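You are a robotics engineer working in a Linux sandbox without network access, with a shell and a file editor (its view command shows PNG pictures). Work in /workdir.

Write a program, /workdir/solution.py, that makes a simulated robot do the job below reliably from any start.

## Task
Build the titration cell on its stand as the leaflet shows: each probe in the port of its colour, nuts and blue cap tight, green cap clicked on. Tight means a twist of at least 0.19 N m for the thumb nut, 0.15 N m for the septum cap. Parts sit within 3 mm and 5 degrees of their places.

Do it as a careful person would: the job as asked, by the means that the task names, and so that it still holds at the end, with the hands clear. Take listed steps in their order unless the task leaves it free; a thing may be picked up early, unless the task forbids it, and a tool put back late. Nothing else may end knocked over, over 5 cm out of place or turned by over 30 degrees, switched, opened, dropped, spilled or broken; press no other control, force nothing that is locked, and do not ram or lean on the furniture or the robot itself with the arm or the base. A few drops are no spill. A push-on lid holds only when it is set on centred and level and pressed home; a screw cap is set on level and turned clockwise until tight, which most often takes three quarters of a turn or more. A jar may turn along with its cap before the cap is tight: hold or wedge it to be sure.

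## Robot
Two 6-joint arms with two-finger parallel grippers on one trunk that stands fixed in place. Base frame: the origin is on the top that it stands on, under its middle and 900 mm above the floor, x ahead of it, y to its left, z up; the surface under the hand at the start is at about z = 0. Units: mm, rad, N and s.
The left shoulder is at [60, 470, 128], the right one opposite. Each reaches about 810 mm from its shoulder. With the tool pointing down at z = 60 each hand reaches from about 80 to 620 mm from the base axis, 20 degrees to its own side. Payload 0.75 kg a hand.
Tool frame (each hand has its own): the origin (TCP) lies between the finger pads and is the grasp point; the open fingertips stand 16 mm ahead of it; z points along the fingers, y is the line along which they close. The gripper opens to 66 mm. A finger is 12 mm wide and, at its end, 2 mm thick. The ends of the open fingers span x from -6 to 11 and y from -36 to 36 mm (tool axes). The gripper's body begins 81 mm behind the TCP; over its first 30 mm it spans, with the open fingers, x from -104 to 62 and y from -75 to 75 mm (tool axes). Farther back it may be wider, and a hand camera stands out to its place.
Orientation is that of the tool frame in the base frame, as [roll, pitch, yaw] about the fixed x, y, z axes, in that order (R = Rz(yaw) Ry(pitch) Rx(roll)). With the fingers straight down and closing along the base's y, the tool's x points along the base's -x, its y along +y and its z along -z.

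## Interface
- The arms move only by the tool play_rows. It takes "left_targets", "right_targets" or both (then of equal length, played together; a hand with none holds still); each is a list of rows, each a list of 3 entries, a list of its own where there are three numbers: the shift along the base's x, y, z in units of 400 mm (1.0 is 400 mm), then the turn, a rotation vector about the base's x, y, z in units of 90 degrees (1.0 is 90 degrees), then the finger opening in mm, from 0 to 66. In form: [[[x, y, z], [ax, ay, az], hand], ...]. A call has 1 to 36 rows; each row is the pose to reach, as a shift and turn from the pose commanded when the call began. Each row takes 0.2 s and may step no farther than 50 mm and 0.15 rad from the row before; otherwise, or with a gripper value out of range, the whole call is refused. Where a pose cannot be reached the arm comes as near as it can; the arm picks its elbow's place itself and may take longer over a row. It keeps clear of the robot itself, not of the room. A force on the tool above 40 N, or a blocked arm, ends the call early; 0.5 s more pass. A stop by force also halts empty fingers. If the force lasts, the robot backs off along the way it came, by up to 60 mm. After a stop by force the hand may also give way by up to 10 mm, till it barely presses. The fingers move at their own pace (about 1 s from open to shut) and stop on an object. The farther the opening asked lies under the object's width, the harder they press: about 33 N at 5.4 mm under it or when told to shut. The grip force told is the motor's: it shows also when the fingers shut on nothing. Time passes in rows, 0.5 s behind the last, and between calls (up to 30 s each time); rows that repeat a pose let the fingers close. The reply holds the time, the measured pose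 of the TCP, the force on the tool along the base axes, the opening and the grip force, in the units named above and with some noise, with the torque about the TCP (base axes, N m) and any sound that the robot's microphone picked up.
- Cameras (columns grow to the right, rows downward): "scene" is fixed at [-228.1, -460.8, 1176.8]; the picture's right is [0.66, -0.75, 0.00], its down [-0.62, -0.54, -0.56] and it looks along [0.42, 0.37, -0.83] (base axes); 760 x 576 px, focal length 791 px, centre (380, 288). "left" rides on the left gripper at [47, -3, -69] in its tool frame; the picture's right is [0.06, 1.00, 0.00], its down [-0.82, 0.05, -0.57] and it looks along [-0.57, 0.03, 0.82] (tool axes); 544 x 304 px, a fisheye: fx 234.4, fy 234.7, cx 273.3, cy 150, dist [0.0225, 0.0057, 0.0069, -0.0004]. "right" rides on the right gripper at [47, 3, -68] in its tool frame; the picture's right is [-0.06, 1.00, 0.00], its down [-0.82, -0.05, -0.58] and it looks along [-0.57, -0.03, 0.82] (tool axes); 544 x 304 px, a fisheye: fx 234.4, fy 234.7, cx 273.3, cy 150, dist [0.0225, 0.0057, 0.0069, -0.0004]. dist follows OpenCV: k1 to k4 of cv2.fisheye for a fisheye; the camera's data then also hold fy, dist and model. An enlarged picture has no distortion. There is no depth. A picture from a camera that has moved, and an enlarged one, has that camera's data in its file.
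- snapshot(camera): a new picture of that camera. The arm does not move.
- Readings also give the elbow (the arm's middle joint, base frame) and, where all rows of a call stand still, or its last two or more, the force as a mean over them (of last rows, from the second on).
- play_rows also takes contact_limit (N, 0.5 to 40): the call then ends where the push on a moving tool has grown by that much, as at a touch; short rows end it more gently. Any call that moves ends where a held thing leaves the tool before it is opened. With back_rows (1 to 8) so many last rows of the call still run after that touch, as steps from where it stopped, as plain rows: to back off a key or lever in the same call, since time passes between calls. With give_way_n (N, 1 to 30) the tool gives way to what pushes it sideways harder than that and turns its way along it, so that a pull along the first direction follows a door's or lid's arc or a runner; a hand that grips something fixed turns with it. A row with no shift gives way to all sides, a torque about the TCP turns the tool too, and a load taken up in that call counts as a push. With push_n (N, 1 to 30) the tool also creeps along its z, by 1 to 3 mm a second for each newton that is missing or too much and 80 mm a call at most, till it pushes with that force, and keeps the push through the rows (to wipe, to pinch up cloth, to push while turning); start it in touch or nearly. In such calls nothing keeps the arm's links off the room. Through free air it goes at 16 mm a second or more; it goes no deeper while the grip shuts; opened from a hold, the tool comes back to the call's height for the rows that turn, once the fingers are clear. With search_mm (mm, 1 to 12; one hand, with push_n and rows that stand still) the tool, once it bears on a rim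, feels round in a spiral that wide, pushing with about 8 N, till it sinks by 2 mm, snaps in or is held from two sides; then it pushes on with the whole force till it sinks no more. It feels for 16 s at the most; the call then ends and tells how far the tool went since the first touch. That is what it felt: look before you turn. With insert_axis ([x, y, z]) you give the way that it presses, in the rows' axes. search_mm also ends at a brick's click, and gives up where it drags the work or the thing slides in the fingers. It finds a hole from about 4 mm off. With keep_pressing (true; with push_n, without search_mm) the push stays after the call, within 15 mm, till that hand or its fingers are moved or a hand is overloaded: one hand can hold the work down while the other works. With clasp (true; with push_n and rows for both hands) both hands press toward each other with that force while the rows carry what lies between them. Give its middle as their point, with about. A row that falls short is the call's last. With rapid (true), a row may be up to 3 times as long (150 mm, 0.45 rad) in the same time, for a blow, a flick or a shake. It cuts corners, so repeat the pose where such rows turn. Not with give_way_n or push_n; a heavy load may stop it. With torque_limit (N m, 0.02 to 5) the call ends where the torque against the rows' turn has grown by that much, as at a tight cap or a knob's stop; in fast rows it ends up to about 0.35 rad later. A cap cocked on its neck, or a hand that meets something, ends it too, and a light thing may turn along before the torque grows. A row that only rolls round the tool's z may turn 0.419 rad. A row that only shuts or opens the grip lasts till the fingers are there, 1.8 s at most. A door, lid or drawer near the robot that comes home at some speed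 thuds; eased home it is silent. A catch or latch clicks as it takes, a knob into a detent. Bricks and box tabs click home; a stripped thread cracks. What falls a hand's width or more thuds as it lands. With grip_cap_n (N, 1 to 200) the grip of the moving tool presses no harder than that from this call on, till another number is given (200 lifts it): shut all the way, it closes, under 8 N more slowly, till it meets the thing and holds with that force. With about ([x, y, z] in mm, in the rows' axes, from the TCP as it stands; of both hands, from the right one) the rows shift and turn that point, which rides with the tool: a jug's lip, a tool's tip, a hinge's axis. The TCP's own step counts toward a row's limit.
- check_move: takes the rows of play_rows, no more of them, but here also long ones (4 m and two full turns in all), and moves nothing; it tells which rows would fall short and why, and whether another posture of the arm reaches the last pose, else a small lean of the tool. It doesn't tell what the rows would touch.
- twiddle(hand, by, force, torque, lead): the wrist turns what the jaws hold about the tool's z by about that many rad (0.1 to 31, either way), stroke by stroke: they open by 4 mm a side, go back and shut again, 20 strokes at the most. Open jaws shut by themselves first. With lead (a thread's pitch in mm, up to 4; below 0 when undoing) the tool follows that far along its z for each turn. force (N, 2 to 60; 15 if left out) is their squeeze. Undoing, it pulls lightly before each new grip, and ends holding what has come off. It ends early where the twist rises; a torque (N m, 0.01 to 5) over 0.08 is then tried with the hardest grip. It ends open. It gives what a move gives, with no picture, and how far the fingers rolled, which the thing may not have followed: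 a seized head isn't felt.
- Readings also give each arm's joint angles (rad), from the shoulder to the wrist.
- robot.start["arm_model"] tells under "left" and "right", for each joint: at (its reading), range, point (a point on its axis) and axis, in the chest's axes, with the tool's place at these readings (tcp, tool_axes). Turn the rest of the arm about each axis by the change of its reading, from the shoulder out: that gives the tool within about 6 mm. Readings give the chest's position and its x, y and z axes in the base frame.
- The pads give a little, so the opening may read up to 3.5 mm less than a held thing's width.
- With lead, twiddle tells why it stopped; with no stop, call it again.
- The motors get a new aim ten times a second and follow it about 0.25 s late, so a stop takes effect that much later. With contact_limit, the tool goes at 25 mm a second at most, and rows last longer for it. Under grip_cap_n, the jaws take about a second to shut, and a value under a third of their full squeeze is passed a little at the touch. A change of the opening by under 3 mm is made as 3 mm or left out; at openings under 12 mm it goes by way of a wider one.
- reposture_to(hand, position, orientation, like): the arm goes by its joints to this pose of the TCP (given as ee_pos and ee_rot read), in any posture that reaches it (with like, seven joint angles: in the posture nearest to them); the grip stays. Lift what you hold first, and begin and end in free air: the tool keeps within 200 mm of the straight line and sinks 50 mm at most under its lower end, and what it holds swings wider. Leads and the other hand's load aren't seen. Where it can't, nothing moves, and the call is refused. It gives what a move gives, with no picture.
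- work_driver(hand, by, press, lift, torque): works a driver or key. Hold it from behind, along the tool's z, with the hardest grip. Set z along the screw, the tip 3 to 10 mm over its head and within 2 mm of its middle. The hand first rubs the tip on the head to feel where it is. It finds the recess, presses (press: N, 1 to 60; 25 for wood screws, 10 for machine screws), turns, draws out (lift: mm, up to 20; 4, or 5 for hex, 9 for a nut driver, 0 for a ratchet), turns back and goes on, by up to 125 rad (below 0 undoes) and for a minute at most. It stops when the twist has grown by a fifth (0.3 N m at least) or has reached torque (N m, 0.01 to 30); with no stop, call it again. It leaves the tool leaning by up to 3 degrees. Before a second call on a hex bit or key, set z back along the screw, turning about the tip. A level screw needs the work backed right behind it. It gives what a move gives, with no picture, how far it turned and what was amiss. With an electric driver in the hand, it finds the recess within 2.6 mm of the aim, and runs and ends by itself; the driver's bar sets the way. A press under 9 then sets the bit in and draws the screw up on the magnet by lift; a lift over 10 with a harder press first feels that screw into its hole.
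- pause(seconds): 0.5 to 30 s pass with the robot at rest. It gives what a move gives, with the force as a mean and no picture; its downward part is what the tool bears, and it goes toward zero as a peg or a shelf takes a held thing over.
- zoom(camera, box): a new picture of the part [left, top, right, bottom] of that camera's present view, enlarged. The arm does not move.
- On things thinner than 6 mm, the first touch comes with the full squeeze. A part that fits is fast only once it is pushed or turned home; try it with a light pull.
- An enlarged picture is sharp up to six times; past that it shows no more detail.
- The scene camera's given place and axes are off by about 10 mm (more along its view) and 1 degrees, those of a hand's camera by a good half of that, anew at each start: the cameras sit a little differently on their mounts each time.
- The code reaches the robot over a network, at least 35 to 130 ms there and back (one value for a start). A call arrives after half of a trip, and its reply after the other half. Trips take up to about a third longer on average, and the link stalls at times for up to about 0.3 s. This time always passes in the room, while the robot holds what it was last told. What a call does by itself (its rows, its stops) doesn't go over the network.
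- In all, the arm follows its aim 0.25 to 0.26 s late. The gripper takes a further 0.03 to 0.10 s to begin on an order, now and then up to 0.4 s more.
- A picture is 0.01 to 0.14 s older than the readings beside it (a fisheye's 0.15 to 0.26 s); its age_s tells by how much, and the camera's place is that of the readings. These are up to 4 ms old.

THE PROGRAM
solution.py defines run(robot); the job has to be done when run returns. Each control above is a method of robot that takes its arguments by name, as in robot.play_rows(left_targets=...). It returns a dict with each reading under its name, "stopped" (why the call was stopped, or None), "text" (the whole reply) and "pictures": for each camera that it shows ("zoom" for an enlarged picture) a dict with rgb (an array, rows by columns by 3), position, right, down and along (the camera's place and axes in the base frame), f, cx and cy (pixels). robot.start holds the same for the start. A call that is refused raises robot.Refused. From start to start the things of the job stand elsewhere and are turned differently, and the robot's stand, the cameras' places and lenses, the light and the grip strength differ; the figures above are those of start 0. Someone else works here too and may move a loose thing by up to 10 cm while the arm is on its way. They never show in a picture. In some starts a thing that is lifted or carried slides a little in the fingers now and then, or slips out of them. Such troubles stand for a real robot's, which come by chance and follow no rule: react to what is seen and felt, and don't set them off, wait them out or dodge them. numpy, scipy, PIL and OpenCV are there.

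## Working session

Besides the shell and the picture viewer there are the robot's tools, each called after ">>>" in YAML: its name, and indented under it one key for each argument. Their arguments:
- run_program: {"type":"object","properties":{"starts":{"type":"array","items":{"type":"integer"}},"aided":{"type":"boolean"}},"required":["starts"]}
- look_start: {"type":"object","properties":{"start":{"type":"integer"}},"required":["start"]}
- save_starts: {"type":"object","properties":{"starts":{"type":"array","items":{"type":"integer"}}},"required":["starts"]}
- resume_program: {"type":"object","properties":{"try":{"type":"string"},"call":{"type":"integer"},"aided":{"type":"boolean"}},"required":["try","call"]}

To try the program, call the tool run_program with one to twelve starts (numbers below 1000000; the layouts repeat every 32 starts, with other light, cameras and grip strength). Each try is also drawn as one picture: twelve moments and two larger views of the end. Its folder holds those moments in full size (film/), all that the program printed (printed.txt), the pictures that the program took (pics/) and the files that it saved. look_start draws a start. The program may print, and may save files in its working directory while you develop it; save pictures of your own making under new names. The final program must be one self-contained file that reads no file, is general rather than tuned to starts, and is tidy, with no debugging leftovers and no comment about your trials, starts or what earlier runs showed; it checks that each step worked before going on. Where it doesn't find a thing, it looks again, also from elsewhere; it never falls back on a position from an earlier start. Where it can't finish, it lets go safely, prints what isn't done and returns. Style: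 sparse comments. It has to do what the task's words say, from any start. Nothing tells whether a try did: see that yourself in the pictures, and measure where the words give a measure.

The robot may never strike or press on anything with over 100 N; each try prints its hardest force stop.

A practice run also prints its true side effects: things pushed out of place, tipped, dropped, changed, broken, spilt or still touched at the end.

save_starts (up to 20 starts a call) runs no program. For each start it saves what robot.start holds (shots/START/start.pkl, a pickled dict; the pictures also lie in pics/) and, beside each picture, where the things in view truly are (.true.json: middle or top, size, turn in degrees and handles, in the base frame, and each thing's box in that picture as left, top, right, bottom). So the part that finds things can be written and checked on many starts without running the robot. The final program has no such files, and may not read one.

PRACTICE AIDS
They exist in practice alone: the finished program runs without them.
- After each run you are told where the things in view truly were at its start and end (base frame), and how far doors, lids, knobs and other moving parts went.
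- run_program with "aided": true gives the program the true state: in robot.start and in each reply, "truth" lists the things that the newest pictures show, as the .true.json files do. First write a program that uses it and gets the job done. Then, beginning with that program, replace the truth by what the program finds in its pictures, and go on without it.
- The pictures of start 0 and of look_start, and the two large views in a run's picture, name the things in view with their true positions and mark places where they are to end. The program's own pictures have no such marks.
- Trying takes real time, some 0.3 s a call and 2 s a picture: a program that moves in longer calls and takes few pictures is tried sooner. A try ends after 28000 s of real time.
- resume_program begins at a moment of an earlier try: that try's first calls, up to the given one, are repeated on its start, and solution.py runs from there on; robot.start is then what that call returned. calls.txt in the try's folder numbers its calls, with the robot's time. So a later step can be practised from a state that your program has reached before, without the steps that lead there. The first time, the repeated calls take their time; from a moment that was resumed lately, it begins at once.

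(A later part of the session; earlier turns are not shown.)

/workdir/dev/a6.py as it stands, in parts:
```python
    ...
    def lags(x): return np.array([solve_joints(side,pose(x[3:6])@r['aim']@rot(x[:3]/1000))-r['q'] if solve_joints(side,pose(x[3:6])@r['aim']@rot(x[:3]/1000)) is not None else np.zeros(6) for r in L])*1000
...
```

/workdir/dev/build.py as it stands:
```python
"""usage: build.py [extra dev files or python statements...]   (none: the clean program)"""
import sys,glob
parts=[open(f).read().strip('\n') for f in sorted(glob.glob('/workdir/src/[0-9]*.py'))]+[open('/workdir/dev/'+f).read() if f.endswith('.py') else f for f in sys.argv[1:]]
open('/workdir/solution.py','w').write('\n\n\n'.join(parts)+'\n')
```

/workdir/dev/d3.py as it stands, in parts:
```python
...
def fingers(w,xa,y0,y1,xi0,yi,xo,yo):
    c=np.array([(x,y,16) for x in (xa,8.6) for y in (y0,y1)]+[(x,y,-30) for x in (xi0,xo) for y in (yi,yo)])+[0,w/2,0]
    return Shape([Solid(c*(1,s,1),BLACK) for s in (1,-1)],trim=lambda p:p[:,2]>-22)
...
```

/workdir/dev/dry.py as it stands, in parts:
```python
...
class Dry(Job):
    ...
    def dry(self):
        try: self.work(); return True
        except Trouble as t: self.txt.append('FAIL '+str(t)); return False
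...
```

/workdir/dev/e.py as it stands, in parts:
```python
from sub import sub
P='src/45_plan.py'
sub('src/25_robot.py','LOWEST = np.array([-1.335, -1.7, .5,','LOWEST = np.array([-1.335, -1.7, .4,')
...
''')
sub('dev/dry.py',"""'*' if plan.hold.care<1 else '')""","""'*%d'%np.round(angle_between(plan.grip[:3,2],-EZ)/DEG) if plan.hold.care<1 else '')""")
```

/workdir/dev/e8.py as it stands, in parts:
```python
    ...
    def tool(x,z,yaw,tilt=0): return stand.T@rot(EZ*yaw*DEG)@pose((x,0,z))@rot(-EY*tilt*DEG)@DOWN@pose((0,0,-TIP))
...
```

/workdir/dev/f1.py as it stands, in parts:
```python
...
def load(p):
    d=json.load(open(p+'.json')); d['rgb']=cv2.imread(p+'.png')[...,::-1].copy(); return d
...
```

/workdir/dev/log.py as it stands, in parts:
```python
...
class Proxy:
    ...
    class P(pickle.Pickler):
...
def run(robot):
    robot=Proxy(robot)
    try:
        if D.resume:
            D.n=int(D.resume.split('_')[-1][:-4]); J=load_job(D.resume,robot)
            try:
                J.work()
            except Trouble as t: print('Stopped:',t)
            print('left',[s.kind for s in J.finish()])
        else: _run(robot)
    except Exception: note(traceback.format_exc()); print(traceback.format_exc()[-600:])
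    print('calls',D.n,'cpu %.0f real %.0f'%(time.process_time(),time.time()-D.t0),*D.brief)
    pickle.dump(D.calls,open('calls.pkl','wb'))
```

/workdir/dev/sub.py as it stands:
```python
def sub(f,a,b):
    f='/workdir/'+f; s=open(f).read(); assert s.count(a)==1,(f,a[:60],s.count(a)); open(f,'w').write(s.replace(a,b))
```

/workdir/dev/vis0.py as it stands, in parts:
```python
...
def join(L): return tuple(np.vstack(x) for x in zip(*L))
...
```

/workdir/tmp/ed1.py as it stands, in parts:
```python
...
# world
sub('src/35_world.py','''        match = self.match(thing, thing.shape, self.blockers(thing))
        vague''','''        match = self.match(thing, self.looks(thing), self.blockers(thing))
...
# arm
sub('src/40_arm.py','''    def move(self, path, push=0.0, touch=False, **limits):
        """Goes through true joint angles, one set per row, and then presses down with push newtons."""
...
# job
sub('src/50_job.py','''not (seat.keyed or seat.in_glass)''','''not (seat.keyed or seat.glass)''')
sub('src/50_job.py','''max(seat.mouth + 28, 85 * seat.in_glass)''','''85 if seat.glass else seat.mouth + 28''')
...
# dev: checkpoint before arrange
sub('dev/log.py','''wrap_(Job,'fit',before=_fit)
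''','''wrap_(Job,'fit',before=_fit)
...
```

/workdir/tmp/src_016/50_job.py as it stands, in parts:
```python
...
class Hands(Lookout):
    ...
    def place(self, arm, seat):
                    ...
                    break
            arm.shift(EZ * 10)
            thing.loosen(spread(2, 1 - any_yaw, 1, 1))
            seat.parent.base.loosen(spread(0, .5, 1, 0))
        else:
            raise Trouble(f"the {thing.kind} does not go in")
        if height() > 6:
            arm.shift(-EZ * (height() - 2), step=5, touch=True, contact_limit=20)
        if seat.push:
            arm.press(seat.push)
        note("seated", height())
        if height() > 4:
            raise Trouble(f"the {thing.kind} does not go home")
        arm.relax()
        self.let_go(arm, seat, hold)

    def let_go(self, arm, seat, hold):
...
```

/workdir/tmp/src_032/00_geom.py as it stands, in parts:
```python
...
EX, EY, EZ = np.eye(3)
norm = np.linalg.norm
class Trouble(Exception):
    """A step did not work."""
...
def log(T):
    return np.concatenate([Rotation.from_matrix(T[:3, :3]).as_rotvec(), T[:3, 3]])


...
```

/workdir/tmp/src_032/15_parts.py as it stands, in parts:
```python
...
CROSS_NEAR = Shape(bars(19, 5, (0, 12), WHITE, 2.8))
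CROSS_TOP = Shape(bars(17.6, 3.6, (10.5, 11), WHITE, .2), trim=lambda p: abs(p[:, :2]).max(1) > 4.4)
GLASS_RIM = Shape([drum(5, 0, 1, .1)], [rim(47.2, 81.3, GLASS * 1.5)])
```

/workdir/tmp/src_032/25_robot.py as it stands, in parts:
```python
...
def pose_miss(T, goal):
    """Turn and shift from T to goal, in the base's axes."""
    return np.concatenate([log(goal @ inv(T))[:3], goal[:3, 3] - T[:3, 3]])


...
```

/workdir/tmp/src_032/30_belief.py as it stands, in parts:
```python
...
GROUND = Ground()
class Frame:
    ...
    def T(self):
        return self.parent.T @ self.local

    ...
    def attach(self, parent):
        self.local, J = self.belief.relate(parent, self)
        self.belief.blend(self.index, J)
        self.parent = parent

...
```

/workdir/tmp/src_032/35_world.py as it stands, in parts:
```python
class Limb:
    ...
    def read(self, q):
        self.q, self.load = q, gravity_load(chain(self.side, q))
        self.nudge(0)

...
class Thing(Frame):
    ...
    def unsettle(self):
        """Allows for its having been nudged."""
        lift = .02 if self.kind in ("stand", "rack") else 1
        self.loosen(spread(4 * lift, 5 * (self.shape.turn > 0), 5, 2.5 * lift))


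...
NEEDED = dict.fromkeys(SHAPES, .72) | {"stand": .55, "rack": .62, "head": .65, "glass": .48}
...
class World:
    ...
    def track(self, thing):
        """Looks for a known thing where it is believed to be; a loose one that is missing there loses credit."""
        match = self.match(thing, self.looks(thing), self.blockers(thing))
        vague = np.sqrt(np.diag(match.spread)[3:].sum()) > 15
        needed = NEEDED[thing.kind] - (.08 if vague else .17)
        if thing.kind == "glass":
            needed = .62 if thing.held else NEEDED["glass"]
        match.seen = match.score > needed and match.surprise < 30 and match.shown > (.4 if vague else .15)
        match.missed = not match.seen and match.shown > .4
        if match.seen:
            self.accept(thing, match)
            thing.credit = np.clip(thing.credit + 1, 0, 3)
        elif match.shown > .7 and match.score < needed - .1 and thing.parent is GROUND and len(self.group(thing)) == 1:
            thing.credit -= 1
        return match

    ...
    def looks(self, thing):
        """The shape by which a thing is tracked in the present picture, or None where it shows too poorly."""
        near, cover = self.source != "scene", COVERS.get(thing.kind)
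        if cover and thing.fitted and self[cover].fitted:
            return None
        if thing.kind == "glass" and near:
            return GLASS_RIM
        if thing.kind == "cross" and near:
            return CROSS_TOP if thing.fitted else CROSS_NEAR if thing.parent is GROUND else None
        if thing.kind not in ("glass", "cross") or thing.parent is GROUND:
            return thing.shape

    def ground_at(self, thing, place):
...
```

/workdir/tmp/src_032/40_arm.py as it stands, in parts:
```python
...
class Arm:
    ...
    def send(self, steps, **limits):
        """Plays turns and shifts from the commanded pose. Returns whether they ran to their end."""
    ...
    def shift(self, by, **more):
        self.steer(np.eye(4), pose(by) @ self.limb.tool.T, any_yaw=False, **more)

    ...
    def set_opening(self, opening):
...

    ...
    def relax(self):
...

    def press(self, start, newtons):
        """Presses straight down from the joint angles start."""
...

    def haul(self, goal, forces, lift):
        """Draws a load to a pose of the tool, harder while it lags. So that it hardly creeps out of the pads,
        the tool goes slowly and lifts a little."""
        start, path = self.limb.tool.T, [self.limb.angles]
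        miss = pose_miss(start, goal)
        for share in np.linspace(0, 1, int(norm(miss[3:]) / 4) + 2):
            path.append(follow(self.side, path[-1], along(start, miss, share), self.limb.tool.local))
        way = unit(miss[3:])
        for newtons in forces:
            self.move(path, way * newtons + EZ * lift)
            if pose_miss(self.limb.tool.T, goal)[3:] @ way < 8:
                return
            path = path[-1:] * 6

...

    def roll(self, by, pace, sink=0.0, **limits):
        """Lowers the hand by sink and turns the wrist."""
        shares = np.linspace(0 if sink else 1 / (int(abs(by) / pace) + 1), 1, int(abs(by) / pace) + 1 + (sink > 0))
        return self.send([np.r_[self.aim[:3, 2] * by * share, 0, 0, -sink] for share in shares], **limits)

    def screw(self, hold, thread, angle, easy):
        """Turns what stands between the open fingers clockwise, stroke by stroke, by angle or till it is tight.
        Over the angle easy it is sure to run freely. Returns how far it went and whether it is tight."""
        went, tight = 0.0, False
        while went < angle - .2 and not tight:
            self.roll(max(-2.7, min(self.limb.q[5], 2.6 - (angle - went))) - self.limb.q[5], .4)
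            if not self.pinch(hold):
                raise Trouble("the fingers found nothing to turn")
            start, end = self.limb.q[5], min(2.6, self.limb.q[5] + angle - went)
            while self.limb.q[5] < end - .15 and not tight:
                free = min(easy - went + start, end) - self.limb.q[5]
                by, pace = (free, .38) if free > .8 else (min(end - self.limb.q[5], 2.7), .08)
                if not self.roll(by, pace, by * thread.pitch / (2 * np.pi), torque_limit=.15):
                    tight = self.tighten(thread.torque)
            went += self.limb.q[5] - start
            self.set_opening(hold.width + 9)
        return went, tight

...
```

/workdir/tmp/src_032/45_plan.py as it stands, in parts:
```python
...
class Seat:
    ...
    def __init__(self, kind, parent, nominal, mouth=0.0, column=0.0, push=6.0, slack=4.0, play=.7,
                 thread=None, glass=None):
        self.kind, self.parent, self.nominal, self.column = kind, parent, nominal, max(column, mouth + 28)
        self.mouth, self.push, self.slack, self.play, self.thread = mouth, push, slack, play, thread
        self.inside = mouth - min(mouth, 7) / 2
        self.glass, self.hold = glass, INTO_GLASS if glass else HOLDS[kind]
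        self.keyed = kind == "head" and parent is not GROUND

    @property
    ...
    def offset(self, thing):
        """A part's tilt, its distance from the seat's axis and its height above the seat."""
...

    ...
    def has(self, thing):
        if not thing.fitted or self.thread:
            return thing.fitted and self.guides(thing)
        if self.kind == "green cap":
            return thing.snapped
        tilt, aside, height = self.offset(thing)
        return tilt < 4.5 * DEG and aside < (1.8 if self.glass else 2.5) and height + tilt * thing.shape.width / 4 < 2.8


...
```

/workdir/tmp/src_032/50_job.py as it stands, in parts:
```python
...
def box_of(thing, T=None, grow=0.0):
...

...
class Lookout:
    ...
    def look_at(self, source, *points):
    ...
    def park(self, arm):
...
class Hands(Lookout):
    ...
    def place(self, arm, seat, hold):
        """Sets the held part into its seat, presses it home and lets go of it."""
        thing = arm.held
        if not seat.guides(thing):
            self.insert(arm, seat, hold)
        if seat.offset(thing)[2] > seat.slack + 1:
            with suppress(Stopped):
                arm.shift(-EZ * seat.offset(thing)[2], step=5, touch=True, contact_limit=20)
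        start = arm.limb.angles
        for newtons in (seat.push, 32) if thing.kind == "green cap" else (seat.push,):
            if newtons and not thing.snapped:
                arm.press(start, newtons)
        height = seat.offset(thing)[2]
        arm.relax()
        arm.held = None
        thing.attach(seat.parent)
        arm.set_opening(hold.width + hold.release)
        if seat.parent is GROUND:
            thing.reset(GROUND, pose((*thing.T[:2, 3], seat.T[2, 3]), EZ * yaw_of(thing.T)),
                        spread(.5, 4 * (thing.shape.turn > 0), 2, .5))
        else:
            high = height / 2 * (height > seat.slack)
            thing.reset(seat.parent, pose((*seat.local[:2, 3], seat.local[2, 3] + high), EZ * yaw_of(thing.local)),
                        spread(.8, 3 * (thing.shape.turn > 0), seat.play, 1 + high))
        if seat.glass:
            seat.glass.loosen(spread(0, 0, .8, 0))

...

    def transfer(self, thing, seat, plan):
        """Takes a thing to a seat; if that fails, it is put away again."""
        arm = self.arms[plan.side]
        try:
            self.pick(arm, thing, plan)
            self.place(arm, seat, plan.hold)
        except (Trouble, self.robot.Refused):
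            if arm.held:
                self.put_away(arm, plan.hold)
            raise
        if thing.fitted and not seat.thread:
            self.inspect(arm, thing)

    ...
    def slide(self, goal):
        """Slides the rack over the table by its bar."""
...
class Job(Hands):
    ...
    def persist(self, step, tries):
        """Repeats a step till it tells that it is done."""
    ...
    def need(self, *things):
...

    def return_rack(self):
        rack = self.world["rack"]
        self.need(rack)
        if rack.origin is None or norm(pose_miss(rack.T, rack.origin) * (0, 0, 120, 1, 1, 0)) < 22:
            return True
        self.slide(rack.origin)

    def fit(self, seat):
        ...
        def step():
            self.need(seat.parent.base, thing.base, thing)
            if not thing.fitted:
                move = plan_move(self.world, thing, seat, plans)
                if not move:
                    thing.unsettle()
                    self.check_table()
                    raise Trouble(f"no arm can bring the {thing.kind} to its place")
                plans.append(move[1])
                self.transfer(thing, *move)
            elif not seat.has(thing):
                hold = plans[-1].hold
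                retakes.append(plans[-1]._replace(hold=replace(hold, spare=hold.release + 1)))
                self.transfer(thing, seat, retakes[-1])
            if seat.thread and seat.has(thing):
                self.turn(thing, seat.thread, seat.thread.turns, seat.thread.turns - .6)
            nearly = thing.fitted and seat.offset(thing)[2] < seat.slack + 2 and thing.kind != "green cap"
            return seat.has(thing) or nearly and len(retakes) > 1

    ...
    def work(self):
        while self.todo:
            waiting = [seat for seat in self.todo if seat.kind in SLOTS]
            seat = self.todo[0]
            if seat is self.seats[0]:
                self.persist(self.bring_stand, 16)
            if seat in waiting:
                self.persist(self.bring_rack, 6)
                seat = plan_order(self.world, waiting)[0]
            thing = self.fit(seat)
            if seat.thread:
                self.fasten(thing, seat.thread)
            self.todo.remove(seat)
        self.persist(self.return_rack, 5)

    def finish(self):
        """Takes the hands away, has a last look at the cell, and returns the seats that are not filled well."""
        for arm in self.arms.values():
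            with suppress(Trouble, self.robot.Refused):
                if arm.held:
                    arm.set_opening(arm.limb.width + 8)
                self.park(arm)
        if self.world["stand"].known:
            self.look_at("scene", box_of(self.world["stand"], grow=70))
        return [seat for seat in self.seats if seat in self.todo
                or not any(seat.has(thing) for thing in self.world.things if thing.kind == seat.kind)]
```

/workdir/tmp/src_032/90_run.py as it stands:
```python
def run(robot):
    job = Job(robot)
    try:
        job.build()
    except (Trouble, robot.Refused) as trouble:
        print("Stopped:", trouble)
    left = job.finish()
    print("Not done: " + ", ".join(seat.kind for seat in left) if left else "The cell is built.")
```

```bash
cd /workdir && cat > dev/tz.py <<'EOF'
import sys,pickle,numpy as np,re
np.set_printoptions(suppress=True,precision=1,linewidth=220)
for run in sys.argv[1:]:
    c=pickle.load(open('/workdir/runs/%s/calls.pkl'%run,'rb')); L=open('/workdir/runs/%s/log.txt'%run).read().split('\n')
    starts=[int(l.split()[0]) for l in L if ' TURN nut' in l]; ends=[int(l.split()[0]) for l in L if ' turned ' in l or 'nothing to turn' in l]
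    for a in starts:
        b=min(e for e in ends if e>a); P=[]
        for n in range(a,b):
            name,k,r=c[n]
            if name!='play_rows': continue
            s='left' if 'left_targets' in k else 'right'
            P.append((np.array(r[s+'_ee_pos']),r[s+'_width'],k[s+'_targets'][-1][2],r[s+'_ft_force'][2]))
        i=next(i for i,p in enumerate(P) if p[2]==0)
        ref=P[max(i-2,0)][0]
        print(run,a,'z0 %.1f'%ref[2],'dz',np.array([p[0][2]-ref[2] for j,p in enumerate(P) if p[2]==0 and P[j-1][2]>0]),'xy',np.array([np.linalg.norm(p[0][:2]-ref[:2]) for j,p in enumerate(P) if p[2]==0 and P[j-1][2]>0]),'w',np.array([p[1] for j,p in enumerate(P) if p[2]==0 and P[j-1][2]>0]))
EOF
python dev/tz.py 032_start{0,3,4,14,17}
```

```text
032_start0 204 z0 166.3 dz [-1.  -1.2 -0.9 -0.7 -0.2 -0.2 -1.3] xy [0.9 1.4 1.3 1.9 1.5 1.7 1.6] w [24.3 23.2 24.3 24.7 23.6 24.3 23.9]
032_start0 287 z0 165.0 dz [-0.7  1.1  0.3  0.7  1.   0.8  0.2] xy [0.4 1.4 0.4 0.1 0.8 1.1 1.2] w [23.2 24.3 24.7 24.3 23.9 24.7 24.7]
032_start0 371 z0 165.1 dz [ -1.7  -4.2  -5.7  -7.7  -8.4  -9.9 -10.1] xy [0.4 0.6 0.6 0.6 1.  0.6 0.6] w [24.7 23.9 23.9 24.3 24.3 23.2 23.2]
032_start0 410 z0 159.3 dz [-2.4] xy [0.2] w [23.9]
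032_start0 429 z0 159.3 dz [0.7] xy [0.7] w [24.7]
032_start0 455 z0 158.7 dz [0.5] xy [1.6] w [24.3]
032_start0 484 z0 157.6 dz [-2.7] xy [0.5] w [23.6]
032_start3 287 z0 165.9 dz [0.4 0.5 0.7 0.8 0.8 0.5 1.1] xy [0.4 1.4 0.9 0.9 1.7 1.4 2.3] w [24.7 23.  24.5 24.8 23.9 24.3 23.2]
032_start3 347 z0 165.3 dz [ 0.1  0.2 -0.3 -0.6 -0.9 -1.  -1.4] xy [1.3 1.5 2.2 2.7 3.3 2.6 2.9] w [24.7 23.  24.5 24.8 23.2 24.5 23.9]
032_start3 431 z0 166.2 dz [ 0.1 -0.6 -1.  -1.6 -2.4 -3.1 -4. ] xy [0.4 0.5 0.6 0.9 0.6 0.7 0.8] w [23.2 24.7 24.8 23.8 23.9 24.7 24.7]
032_start3 464 z0 158.5 dz [-1.6] xy [0.7] w [24.7]
032_start3 489 z0 159.2 dz [-2.6] xy [0.3] w [24.8]
032_start3 512 z0 159.6 dz [-2.6] xy [0.6] w [24.7]
032_start3 544 z0 158.5 dz [-3.1] xy [1.2] w [24.7]
032_start4 357 z0 164.8 dz [-1.2 -2.6 -3.7 -4.7 -6.  -7.  -7.8] xy [0.8 1.  0.8 1.4 1.4 1.1 1.2] w [24.8 24.5 23.7 24.6 24.6 23.2 23. ]
032_start4 441 z0 164.4 dz [ 1.5 -0.4 -1.1 -1.  -2.9 -4.9 -6.3] xy [2.1 1.9 2.  2.7 2.2 2.2 2.7] w [24.5 24.8 23.7 24.  24.6 24.3 23. ]
032_start4 527 z0 165.2 dz [ 0.1 -0.6 -1.1 -1.6 -2.1 -2.6 -3.3] xy [0.2 0.6 0.5 0.4 0.7 1.1 1.2] w [23.  24.3 24.8 24.3 23.8 24.8 24.6]
032_start4 560 z0 158.6 dz [-2.9 -3.7] xy [0.6 0.9] w [24.6 23.7]
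032_start4 611 z0 158.6 dz [-2.2] xy [0.8] w [24.5]
032_start4 626 z0 159.3 dz [-2.7] xy [0.8] w [24.]
032_start4 640 z0 157.7 dz [-2.7] xy [1.2] w [24.6]
032_start14 215 z0 163.0 dz [-0.1 -0.4 -0.1 -0.7 -1.6 -2.2 -3. ] xy [0.8 2.2 2.8 1.9 2.6 2.9 3. ] w [23.8 24.1 24.8 23.4 24.1 24.8 24.8]
032_start14 268 z0 165.4 dz [-2.1 -3.4 -4.5 -5.6 -7.  -8.  -8.9] xy [0.2 0.4 0.1 0.1 0.4 0.7 1.5] w [24.8 24.5 23.  24.5 24.8 23.8 23. ]
032_start14 328 z0 165.4 dz [ -3.4  -6.3  -7.9  -9.1  -9.6  -9.9 -10.8] xy [0.5 0.8 0.5 0.7 1.2 0.4 1.1] w [24.8 23.  24.5 24.8 23.8 24.1 23. ]
032_start14 367 z0 158.9 dz [-2.3] xy [1.1] w [24.5]
032_start14 390 z0 159.0 dz [-2.3] xy [0.4] w [24.1]
032_start14 415 z0 159.6 dz [-2.7] xy [0.2] w [24.5]
032_start14 446 z0 158.1 dz [-3.8] xy [1.1] w [24.8]
032_start17 319 z0 163.7 dz [ 0.5  0.  -0.1  0.8  0.7  0.5 -0.3] xy [0.9 2.1 3.3 2.5 2.6 3.2 3.9] w [23.7 24.9 24.8 23.2 24.4 24.9 24.9]
032_start17 380 z0 163.7 dz [ 0.7  0.3 -0.5 -1.2 -2.5 -3.9 -3.8] xy [1.2 2.4 2.7 2.6 1.8 1.9 2.8] w [23.2 24.3 24.4 24.9 24.3 24.3 23.8]
032_start17 478 z0 164.0 dz [ 0.1 -0.3 -1.1 -1.  -2.  -3.7 -3.6] xy [0.9 0.9 1.1 1.  0.6 1.1 0.8] w [24.8 23.2 24.6 25.1 24.3 24.4 23.2]
032_start17 511 z0 158.8 dz [-0.4  0.5] xy [1.4 1. ] w [24.8 25.1]
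032_start17 539 z0 158.5 dz [-2.4] xy [0.5] w [24.6]
032_start17 560 z0 159.1 dz [-2.6] xy [1.2] w [23.7]
032_start17 589 z0 156.8 dz [-3.2] xy [9.7] w [19.8]
032_start17 600 z0 157.1 dz [-2.1] xy [1.3] w [24.9]
```

```bash
cd /workdir/dev && cat sub.py && python - <<'EOF'
from sub import sub
# glass: not tracked while held, never let go high
sub('src/35_world.py','''        needed = NEEDED[thing.kind] - (.08 if vague else .17)
        if thing.kind == "glass":
            needed = .62 if thing.held else NEEDED["glass"]
''','''        needed = NEEDED[thing.kind] - (0 if thing.kind == "glass" else .08 if vague else .17)
''')
sub('src/35_world.py','''        if thing.kind == "glass" and near:
            return GLASS_RIM
        if thing.kind == "cross" and near:
            return CROSS_TOP if thing.fitted else CROSS_NEAR if thing.parent is GROUND else None
        if thing.kind not in ("glass", "cross") or thing.parent is GROUND:
            return thing.shape
''','''        if thing.kind not in ("glass", "cross") or thing.parent is GROUND and not near:
            return thing.shape
        if near and not thing.held:
            return GLASS_RIM if thing.kind == "glass" else CROSS_TOP if thing.fitted else CROSS_NEAR
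''')
sub('src/35_world.py','''        lift = .02 if self.kind in ("stand", "rack") else 1
''','''        lift = .02 if self.parent is GROUND else 1
''')
sub('src/50_job.py','''        for newtons in (seat.push, 32) if thing.kind == "green cap" else (seat.push,):
            if newtons and not thing.snapped:
                arm.press(start, newtons)
        height = seat.offset(thing)[2]
''','''        if seat.push:
            arm.press(start, seat.push)
        if seat.snaps and not thing.snapped:
            arm.press(start, 32)
        height = seat.offset(thing)[2]
        if thing.kind == "glass" and seat.mouth and height > seat.slack:
            raise Trouble("the glass does not go down into its ring")
''')
sub('src/45_plan.py','''        self.keyed = kind == "head" and parent is not GROUND
''','''        self.keyed, self.snaps = (kind == name and parent is not GROUND for name in ("head", "green cap"))
''')
sub('src/45_plan.py','''        if self.kind == "green cap":
            return thing.snapped''','''        if self.snaps:
            return thing.snapped''')
sub('src/50_job.py','''seat.slack + 2 and thing.kind != "green cap"''','''seat.slack + 2 and not seat.snaps''')
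# screwing: keep the hand's place
sub('src/40_arm.py','''    def roll(self, by, pace, sink=0.0, **limits):
        """Lowers the hand by sink and turns the wrist."""
        shares = np.linspace(0 if sink else 1 / (int(abs(by) / pace) + 1), 1, int(abs(by) / pace) + 1 + (sink > 0))
        return self.send([np.r_[self.aim[:3, 2] * by * share, 0, 0, -sink] for share in shares], **limits)
''','''    def roll(self, by, pace, shift=np.zeros(3), **limits):
        """Shifts the hand and then turns the wrist."""
        shares = np.linspace(0, 1, int(abs(by) / pace) + 2)[0 if shift.any() else 1:]
        return self.send([np.r_[self.aim[:3, 2] * by * share, shift] for share in shares], **limits)
''')
sub('src/40_arm.py','''        went, tight = 0.0, False
        while went < angle - .2 and not tight:
            self.roll(max(-2.7, min(self.limb.q[5], 2.6 - (angle - went))) - self.limb.q[5], .4)
''','''        went, tight, first, lead = 0.0, False, self.limb.T[:3, 3], -EZ * thread.pitch / (2 * np.pi)
        self.relax()
        while went < angle - .2 and not tight:
            drift = self.limb.T[:3, 3] - (first + lead * went)
            self.roll(max(-2.7, min(self.limb.q[5], 2.6 - (angle - went))) - self.limb.q[5], .4, -drift / 2)
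''')
sub('src/40_arm.py','''self.roll(by, pace, by * thread.pitch / (2 * np.pi), torque_limit=.15)''','''self.roll(by, pace, lead * by, torque_limit=.15)''')
EOF
grep -n "relax" log.py; cat ../src/30_belief.py
```

```text
def sub(f,a,b):
    f='/workdir/'+f; s=open(f).read(); assert s.count(a)==1,(f,a[:60],s.count(a)); open(f,'w').write(s.replace(a,b))
91:wrap_(Arm,'relax',before=_off('seated'))
# ---------------------------------------------------------------- what is believed

def spread(tilt=0.0, yaw=0.0, side=0.0, up=0.0):
    return np.array([tilt * DEG, tilt * DEG, yaw * DEG, side, side, up])


class Belief:
    """One Kalman filter over the errors of the arms, the cameras and the places of all things."""
    SIZE = 200

    def __init__(self):
        self.P = np.zeros((self.SIZE, self.SIZE))
        self.members, self.used = [], 0

    def enrol(self, member, size):
        member.index = slice(self.used, self.used + size)
        self.used += size
        self.members.append(member)

    def relate(self, frame, thing):
        """The thing's pose in the frame, and how its error (own axes) hangs on the state."""
        T = thing.T
        J = adjoint(inv(T)) @ (thing.jacobian() - frame.jacobian())
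        return inv(frame.T) @ T, J

    def correct(self, J, info, pull):
        """Takes in a measure of J x, in information form."""
        PJ = self.P @ J.T
        mix = np.linalg.inv(np.eye(len(J)) + info @ J @ PJ)
        change = PJ @ mix @ pull
        self.P -= PJ @ mix @ info @ PJ.T
        # Large corrections leave errors of second order behind.
        self.P = (self.P + self.P.T) / 2 + np.diag((.04 * change) ** 2)
        for member in self.members:
            member.nudge(change[member.index])

    def blend(self, index, rows, sigma=0.0):
        """Replaces the errors at index by rows @ state plus fresh noise."""
        self.P[index] = rows @ self.P
        self.P[:, index] = self.P @ rows.T
        self.P[index, index] += np.diag(np.ones(len(rows)) * sigma ** 2)


class Ground:
    T, base = np.eye(4), None

    def jacobian(self):
        return np.zeros((6, Belief.SIZE))


GROUND = Ground()


class Frame:
    """An uncertain pose relative to a parent."""

    def __init__(self, belief, parent=GROUND, local=np.eye(4), sigma=0.0):
        self.belief = belief
        belief.enrol(self, 6)
        self.reset(parent, local, sigma)

    @property
    def T(self):
        return self.parent.T @ self.local

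    def jacobian(self):
        J = self.parent.jacobian()
        J[:, self.index] += adjoint(self.T)
        return J

    def nudge(self, change):
        self.local = self.local @ exp(change)

    def loosen(self, sigma, keep=1.0):
        self.belief.blend(self.index, np.eye(Belief.SIZE)[self.index] * keep, sigma)

    def reset(self, parent, local, sigma):
        self.parent, self.local = parent, local
        self.loosen(sigma, 0.0)

    def attach(self, parent):
        self.local, J = self.belief.relate(parent, self)
        self.belief.blend(self.index, J)
        self.parent = parent

    def rides_on(self, frame):
        return self.parent is frame or isinstance(self.parent, Frame) and self.parent.rides_on(frame)
```

```bash
cd /workdir && python dev/build.py log.py && cd dev && /usr/bin/time -v python dry.py 15 2>&1 | egrep "Maximum res|Elapsed|^15|rror" | cut -c1-300; ls /workdir/runs | sed 's/_.*//' | uniq -c | tr '\n' ' '; free -m; du -sh /workdir/runs; df -h /workdir | tail -1
```

```text
      1 002       1 003       1 004       4 005       4 006       2 007      12 008       4 009       3 010       3 011       4 012       1 013       1 014       1 015       4 016       1 017       6 018       1 019       1 020       1 021       4 022       1 023       1 024       6 025       1 026       1 027       1 028       1 029       1 030       1 031       6 032                total        used        free      shared  buff/cache   available
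Mem:            3984         375        3574          13         280        3608
Swap:              0           0           0
3.7G	/workdir/runs
/dev/vda        252G  5.5G   76G   7% /
```

```bash
cd /workdir/dev && cat > /tmp/mem.py <<'EOF'
import resource,subprocess,sys
r=subprocess.run(['python','dry.py','15'],capture_output=True,text=True); print(r.stdout[-600:],r.stderr[-600:]); print(resource.getrusage(resource.RUSAGE_CHILDREN).ru_maxrss/1024,'MB')
EOF
python /tmp/mem.py; cat dry.py | head -80
```

```text
15 (cen:r0) (gla:r0) (sep:r24) D-90,-40r33 D-90,-30r24 D-90,-45r24 cen:r12 gla:r0 (cro:l12) cro:r13 sea:r12 hea:r0 (nut:l33) nut:r0@r (nut:l12) nut:r0@r (nut:l12) nut:r0@r sep:r0 (blu:l12) blu:r0@r R-48,-96l0@-2 dry:r24 dra:r12 dos:r33 ele:r40 (gre:l0) gre:r0 R45,92l0@-2 18s
 
114.76171875 MB
"""Dry run of Job's logic. usage: dry.py N... (N>=100: synthetic)"""
from lib import *
WS=pickle.load(open('worlds.pkl','rb'))
SMALL=('nut','septum','blue cap','green cap','cross')
def note(*a): pass
def layout(s):
    rng=np.random.default_rng(s)
    b=s if s<100 else [3,4,15,17][s%4] if s>=1000 else s%20
    things=list(WS[b]['things']); leaf=WS[b]['leaflet']; R=dict(things)['rack']
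    if b in(5,6,9,13,18): leaf=R@pose([-290 if b==5 else -240,245,0])
    have=[k for k,T in things]; missing=[k for k in set(SMALL) if k not in have]+['nut']*(3-have.count('nut'))
    if s>=100:
        missing=list(SMALL)+['nut']*2; things=[(k,T) for k,T in things if k not in SMALL]
        G=pose(np.r_[rng.uniform(-20,20,2),0]); things=[(k,G@T) for k,T in things]; leaf=G@leaf; R=G@R
    for k in missing:
        while True:
            p=carry(R,[rng.uniform(-400,215),rng.uniform(-280,280),0]); sh=SHAPES[k]
            if min(reach(h,p) for h in SIDES)>755 or p[0]<60: continue
            bodies=[(SHAPES[a],T) for a,T in things]+[(LEAFLET,leaf),(MAST,np.eye(4))]+[(FOOT,pose(shoulder(h)*(1,1,0))) for h in SIDES]
            gap=min(so.distance(carry(inv(T),p+EZ*np.array([[8],[65]]))).min() if not so.bore else norm(carry(inv(T),p)[:2])-so.high[0] for shp,T in bodies for so in shp.solids if so.high[2]>5)
            q=carry(inv(leaf),p)
            if gap<sh.width/2+12 or abs(q[0])<230 and q[1]>0: continue
            out=(abs(carry(inv(R),p)[:2])-(125,110)).max()
            things.append((k,pose(p*(1,1,0)+EZ*4*(out<0),EZ*rng.uniform(0,7)))); break
    return things,leaf
class Dry(Job):
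    def __init__(self,s):
        self.rng=np.random.default_rng(s); things,leaf=layout(s)
        W=self.world=World(); W.leaflet=leaf
        for kind,T in things:
            t=next(t for t in W.things if t.kind==kind and not t.known); t.reset(GROUND,T,0.); t.known=True
        for k in SLOTS: W[k].attach(W['rack'])
        for h,l in W.limbs.items(): l.read(outlook(h,*PARKED))
        self.robot=type('R',(),{'Refused':type('X',(Exception,),{})}); self.arms={}
        self.seats=seats(W); self.todo=list(self.seats); self.txt=[]; self.ims=[]; self.pulls=0
    def name(self,plan): return '%s%d%s'%(plan.side[0],plan.slope,'*%d'%np.round(angle_between(plan.grip[:3,2],-EZ)/DEG) if plan.hold.care<1 else '')
    def transfer(self,th,seat,plan):
        W=self.world; side,grip,hold=plan.side,plan.grip,plan.hold; R=Room(W,side); R2=Room(W,side,{th:None})
        self.txt.append(('%s:%s' if seat.parent is not GROUND else '(%s:%s)')%(th.kind[:3],self.name(plan)))
        hi=R2.some_stance([th.T@grip],hold.opening,hold.lift).above
        opts=seat.options(grip); to=room_for(W,side,th,seat.parent).some_stance([seat.parent.T@t@grip for t in opts],hold.width+hold.release,seat.column)
        if abs(hi[3])>1: self.txt[-1]+='~%.1f'%hi[3]
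        try:
            R.route(outlook(side,*PARKED),hi,hold.opening); R2.route(hi,to.above,hold.width,with_margin(carry(inv(grip),th.shape.surface(8))))
        except Trouble: self.txt[-1]+='/NOWAY'; raise
        th.reset(seat.parent,opts[to.index],0.); th.snapped=True
    def turn(self,th,thread,turns,easy=0):
        p=plan_turn(self.world,th)
        if easy: self.txt[-1]+='@'+p.side[0]
        return True
    def pull(self,d):
        W=self.world; p=plan_pull(W,d.rod,d.shift)
        if not p: self.txt.append('PULL?'); raise Trouble('no pull')
        self.txt.append('D%d,%d%s'%(*p[0][:2],self.name(p[1])))
        W['stand'].reset(GROUND,trail(W['stand'].T,d.rod,p[0]*self.rng.uniform(.88,1.08),self.rng.uniform(120,350)),0.)
    def slide(self,goal):
        W=self.world; p=plan_bar(W,goal)
        if not p: self.txt.append('BAR?'); raise Trouble('no bar')
        self.txt.append('R%d,%d%s'%(*(goal-W['rack'].T)[:2,3],self.name(p))+'@%d'%p.grip[0,3])
        W['rack'].reset(GROUND,pose(self.rng.normal(0,4,3)*(1,1,0))@goal@rot(EZ*self.rng.normal(0,.03)),0.)
    def check_table(self): pass
    def find(self,th): pass
    def sight(self,*a): pass
    def dry(self):
        try: self.work(); return True
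        except Trouble as t: self.txt.append('FAIL '+str(t)); return False
if __name__=='__main__':
    ids=[i for a in sys.argv[1:] for i in (range(*map(int,a.split(':'))) if ':' in a else [int(a)])]
    for s in ids:
        t0=time.time(); J=Dry(s); ok=J.dry()
        print(s,' '.join(J.txt),'%.0fs'%(time.time()-t0),flush=True)
        if not ok:
            im=top_view(J.world,.4); cv2.putText(im,'%d %s'%(s,J.txt[-1][5:]),(3,14),0,.45,(0,0,255),1); cv2.imwrite('../tmp/fail_%d.png'%s,im)
```

```bash
cd /workdir/dev && python - <<'EOF'
from sub import sub
s=open('/workdir/src/50_job.py').read()
i=s.index('        self.persist(self.return_rack, 5)\n')
s=s[:i]+'''
    def finish(self):
        """Lets go, puts the rack back, takes the hands away, looks at the cell, and returns what is not done."""
        for arm in self.arms.values():
            with suppress(Trouble, self.robot.Refused):
                if arm.held:
                    self.let_go(arm)
        with suppress(Trouble):
            self.persist(self.return_rack, 5)
        for arm in self.arms.values():
            with suppress(Trouble, self.robot.Refused):
                self.park(arm)
        if self.world["stand"].known:
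            self.look_at("scene", box_of(self.world["stand"], grow=70))
        left = [seat.kind for seat in self.seats if seat in self.todo
                or not any(seat.has(thing) for thing in self.world.things if thing.kind == seat.kind)]
        return left + ["putting the rack back"] * (not self.rack_in_place())
'''
open('/workdir/src/50_job.py','w').write(s)
sub('src/50_job.py','''    def return_rack(self):
        rack = self.world["rack"]
        self.need(rack)
        if rack.origin is None or norm(pose_miss(rack.T, rack.origin) * (0, 0, 120, 1, 1, 0)) < 22:
            return True
        self.slide(rack.origin)
''','''    def rack_in_place(self):
        rack = self.world["rack"]
        return rack.origin is None or norm(pose_miss(rack.T, rack.origin) * (0, 0, 120, 1, 1, 0)) < 22

    def return_rack(self):
        rack = self.world["rack"]
        if not self.rack_in_place():
            self.need(rack)
            self.slide(rack.origin)
        return self.rack_in_place()
''')
sub('src/50_job.py','''    def transfer(self, thing, seat, plan):''','''    def let_go(self, arm):
        """Lowers the held part onto whatever is below it and opens the fingers."""
        thing = arm.held
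        with suppress(Stopped):
            arm.shift(-EZ * thing.T[2, 3], touch=True, contact_limit=20)
        arm.held, arm.exit = None, (EZ, arm.limb.tool.T[:3, 3] + EZ * 80)
        thing.attach(GROUND)
        arm.set_opening(arm.limb.width + 10)

    def transfer(self, thing, seat, plan):''')
sub('src/90_run.py','''", ".join(seat.kind for seat in left)''','''", ".join(left)''')
sub('dev/log.py','''[s.kind for s in J.finish()]''','''J.finish()''')
sub('dev/dry.py','''try: self.work(); return True''','''try: self.work(); self.persist(self.return_rack,5); return True''')
sub('src/40_arm.py','''        """Draws a load to a pose of the tool, harder while it lags. So that it hardly creeps out of the pads,
        the tool goes slowly and lifts a little."""''','''        """Slowly draws a load to a pose of the tool, harder while it lags, and lifts it with so many newtons."""''')
EOF
cd .. && python dev/build.py log.py && cd dev && python dry.py 0
```

```text
0 cen:l12 gla:l0 (cro:r0) cro:l13 sea:l0 hea:l0 nut:l40@l (nut:r12) nut:l0@l (nut:r0) nut:l0@l (sep:r0) sep:l12 blu:l0@l R-80,32r0@-2 dry:l12 dra:l12 dos:l33 ele:l40 (gre:r24) gre:l12 R79,-31r0@-2 9s
```

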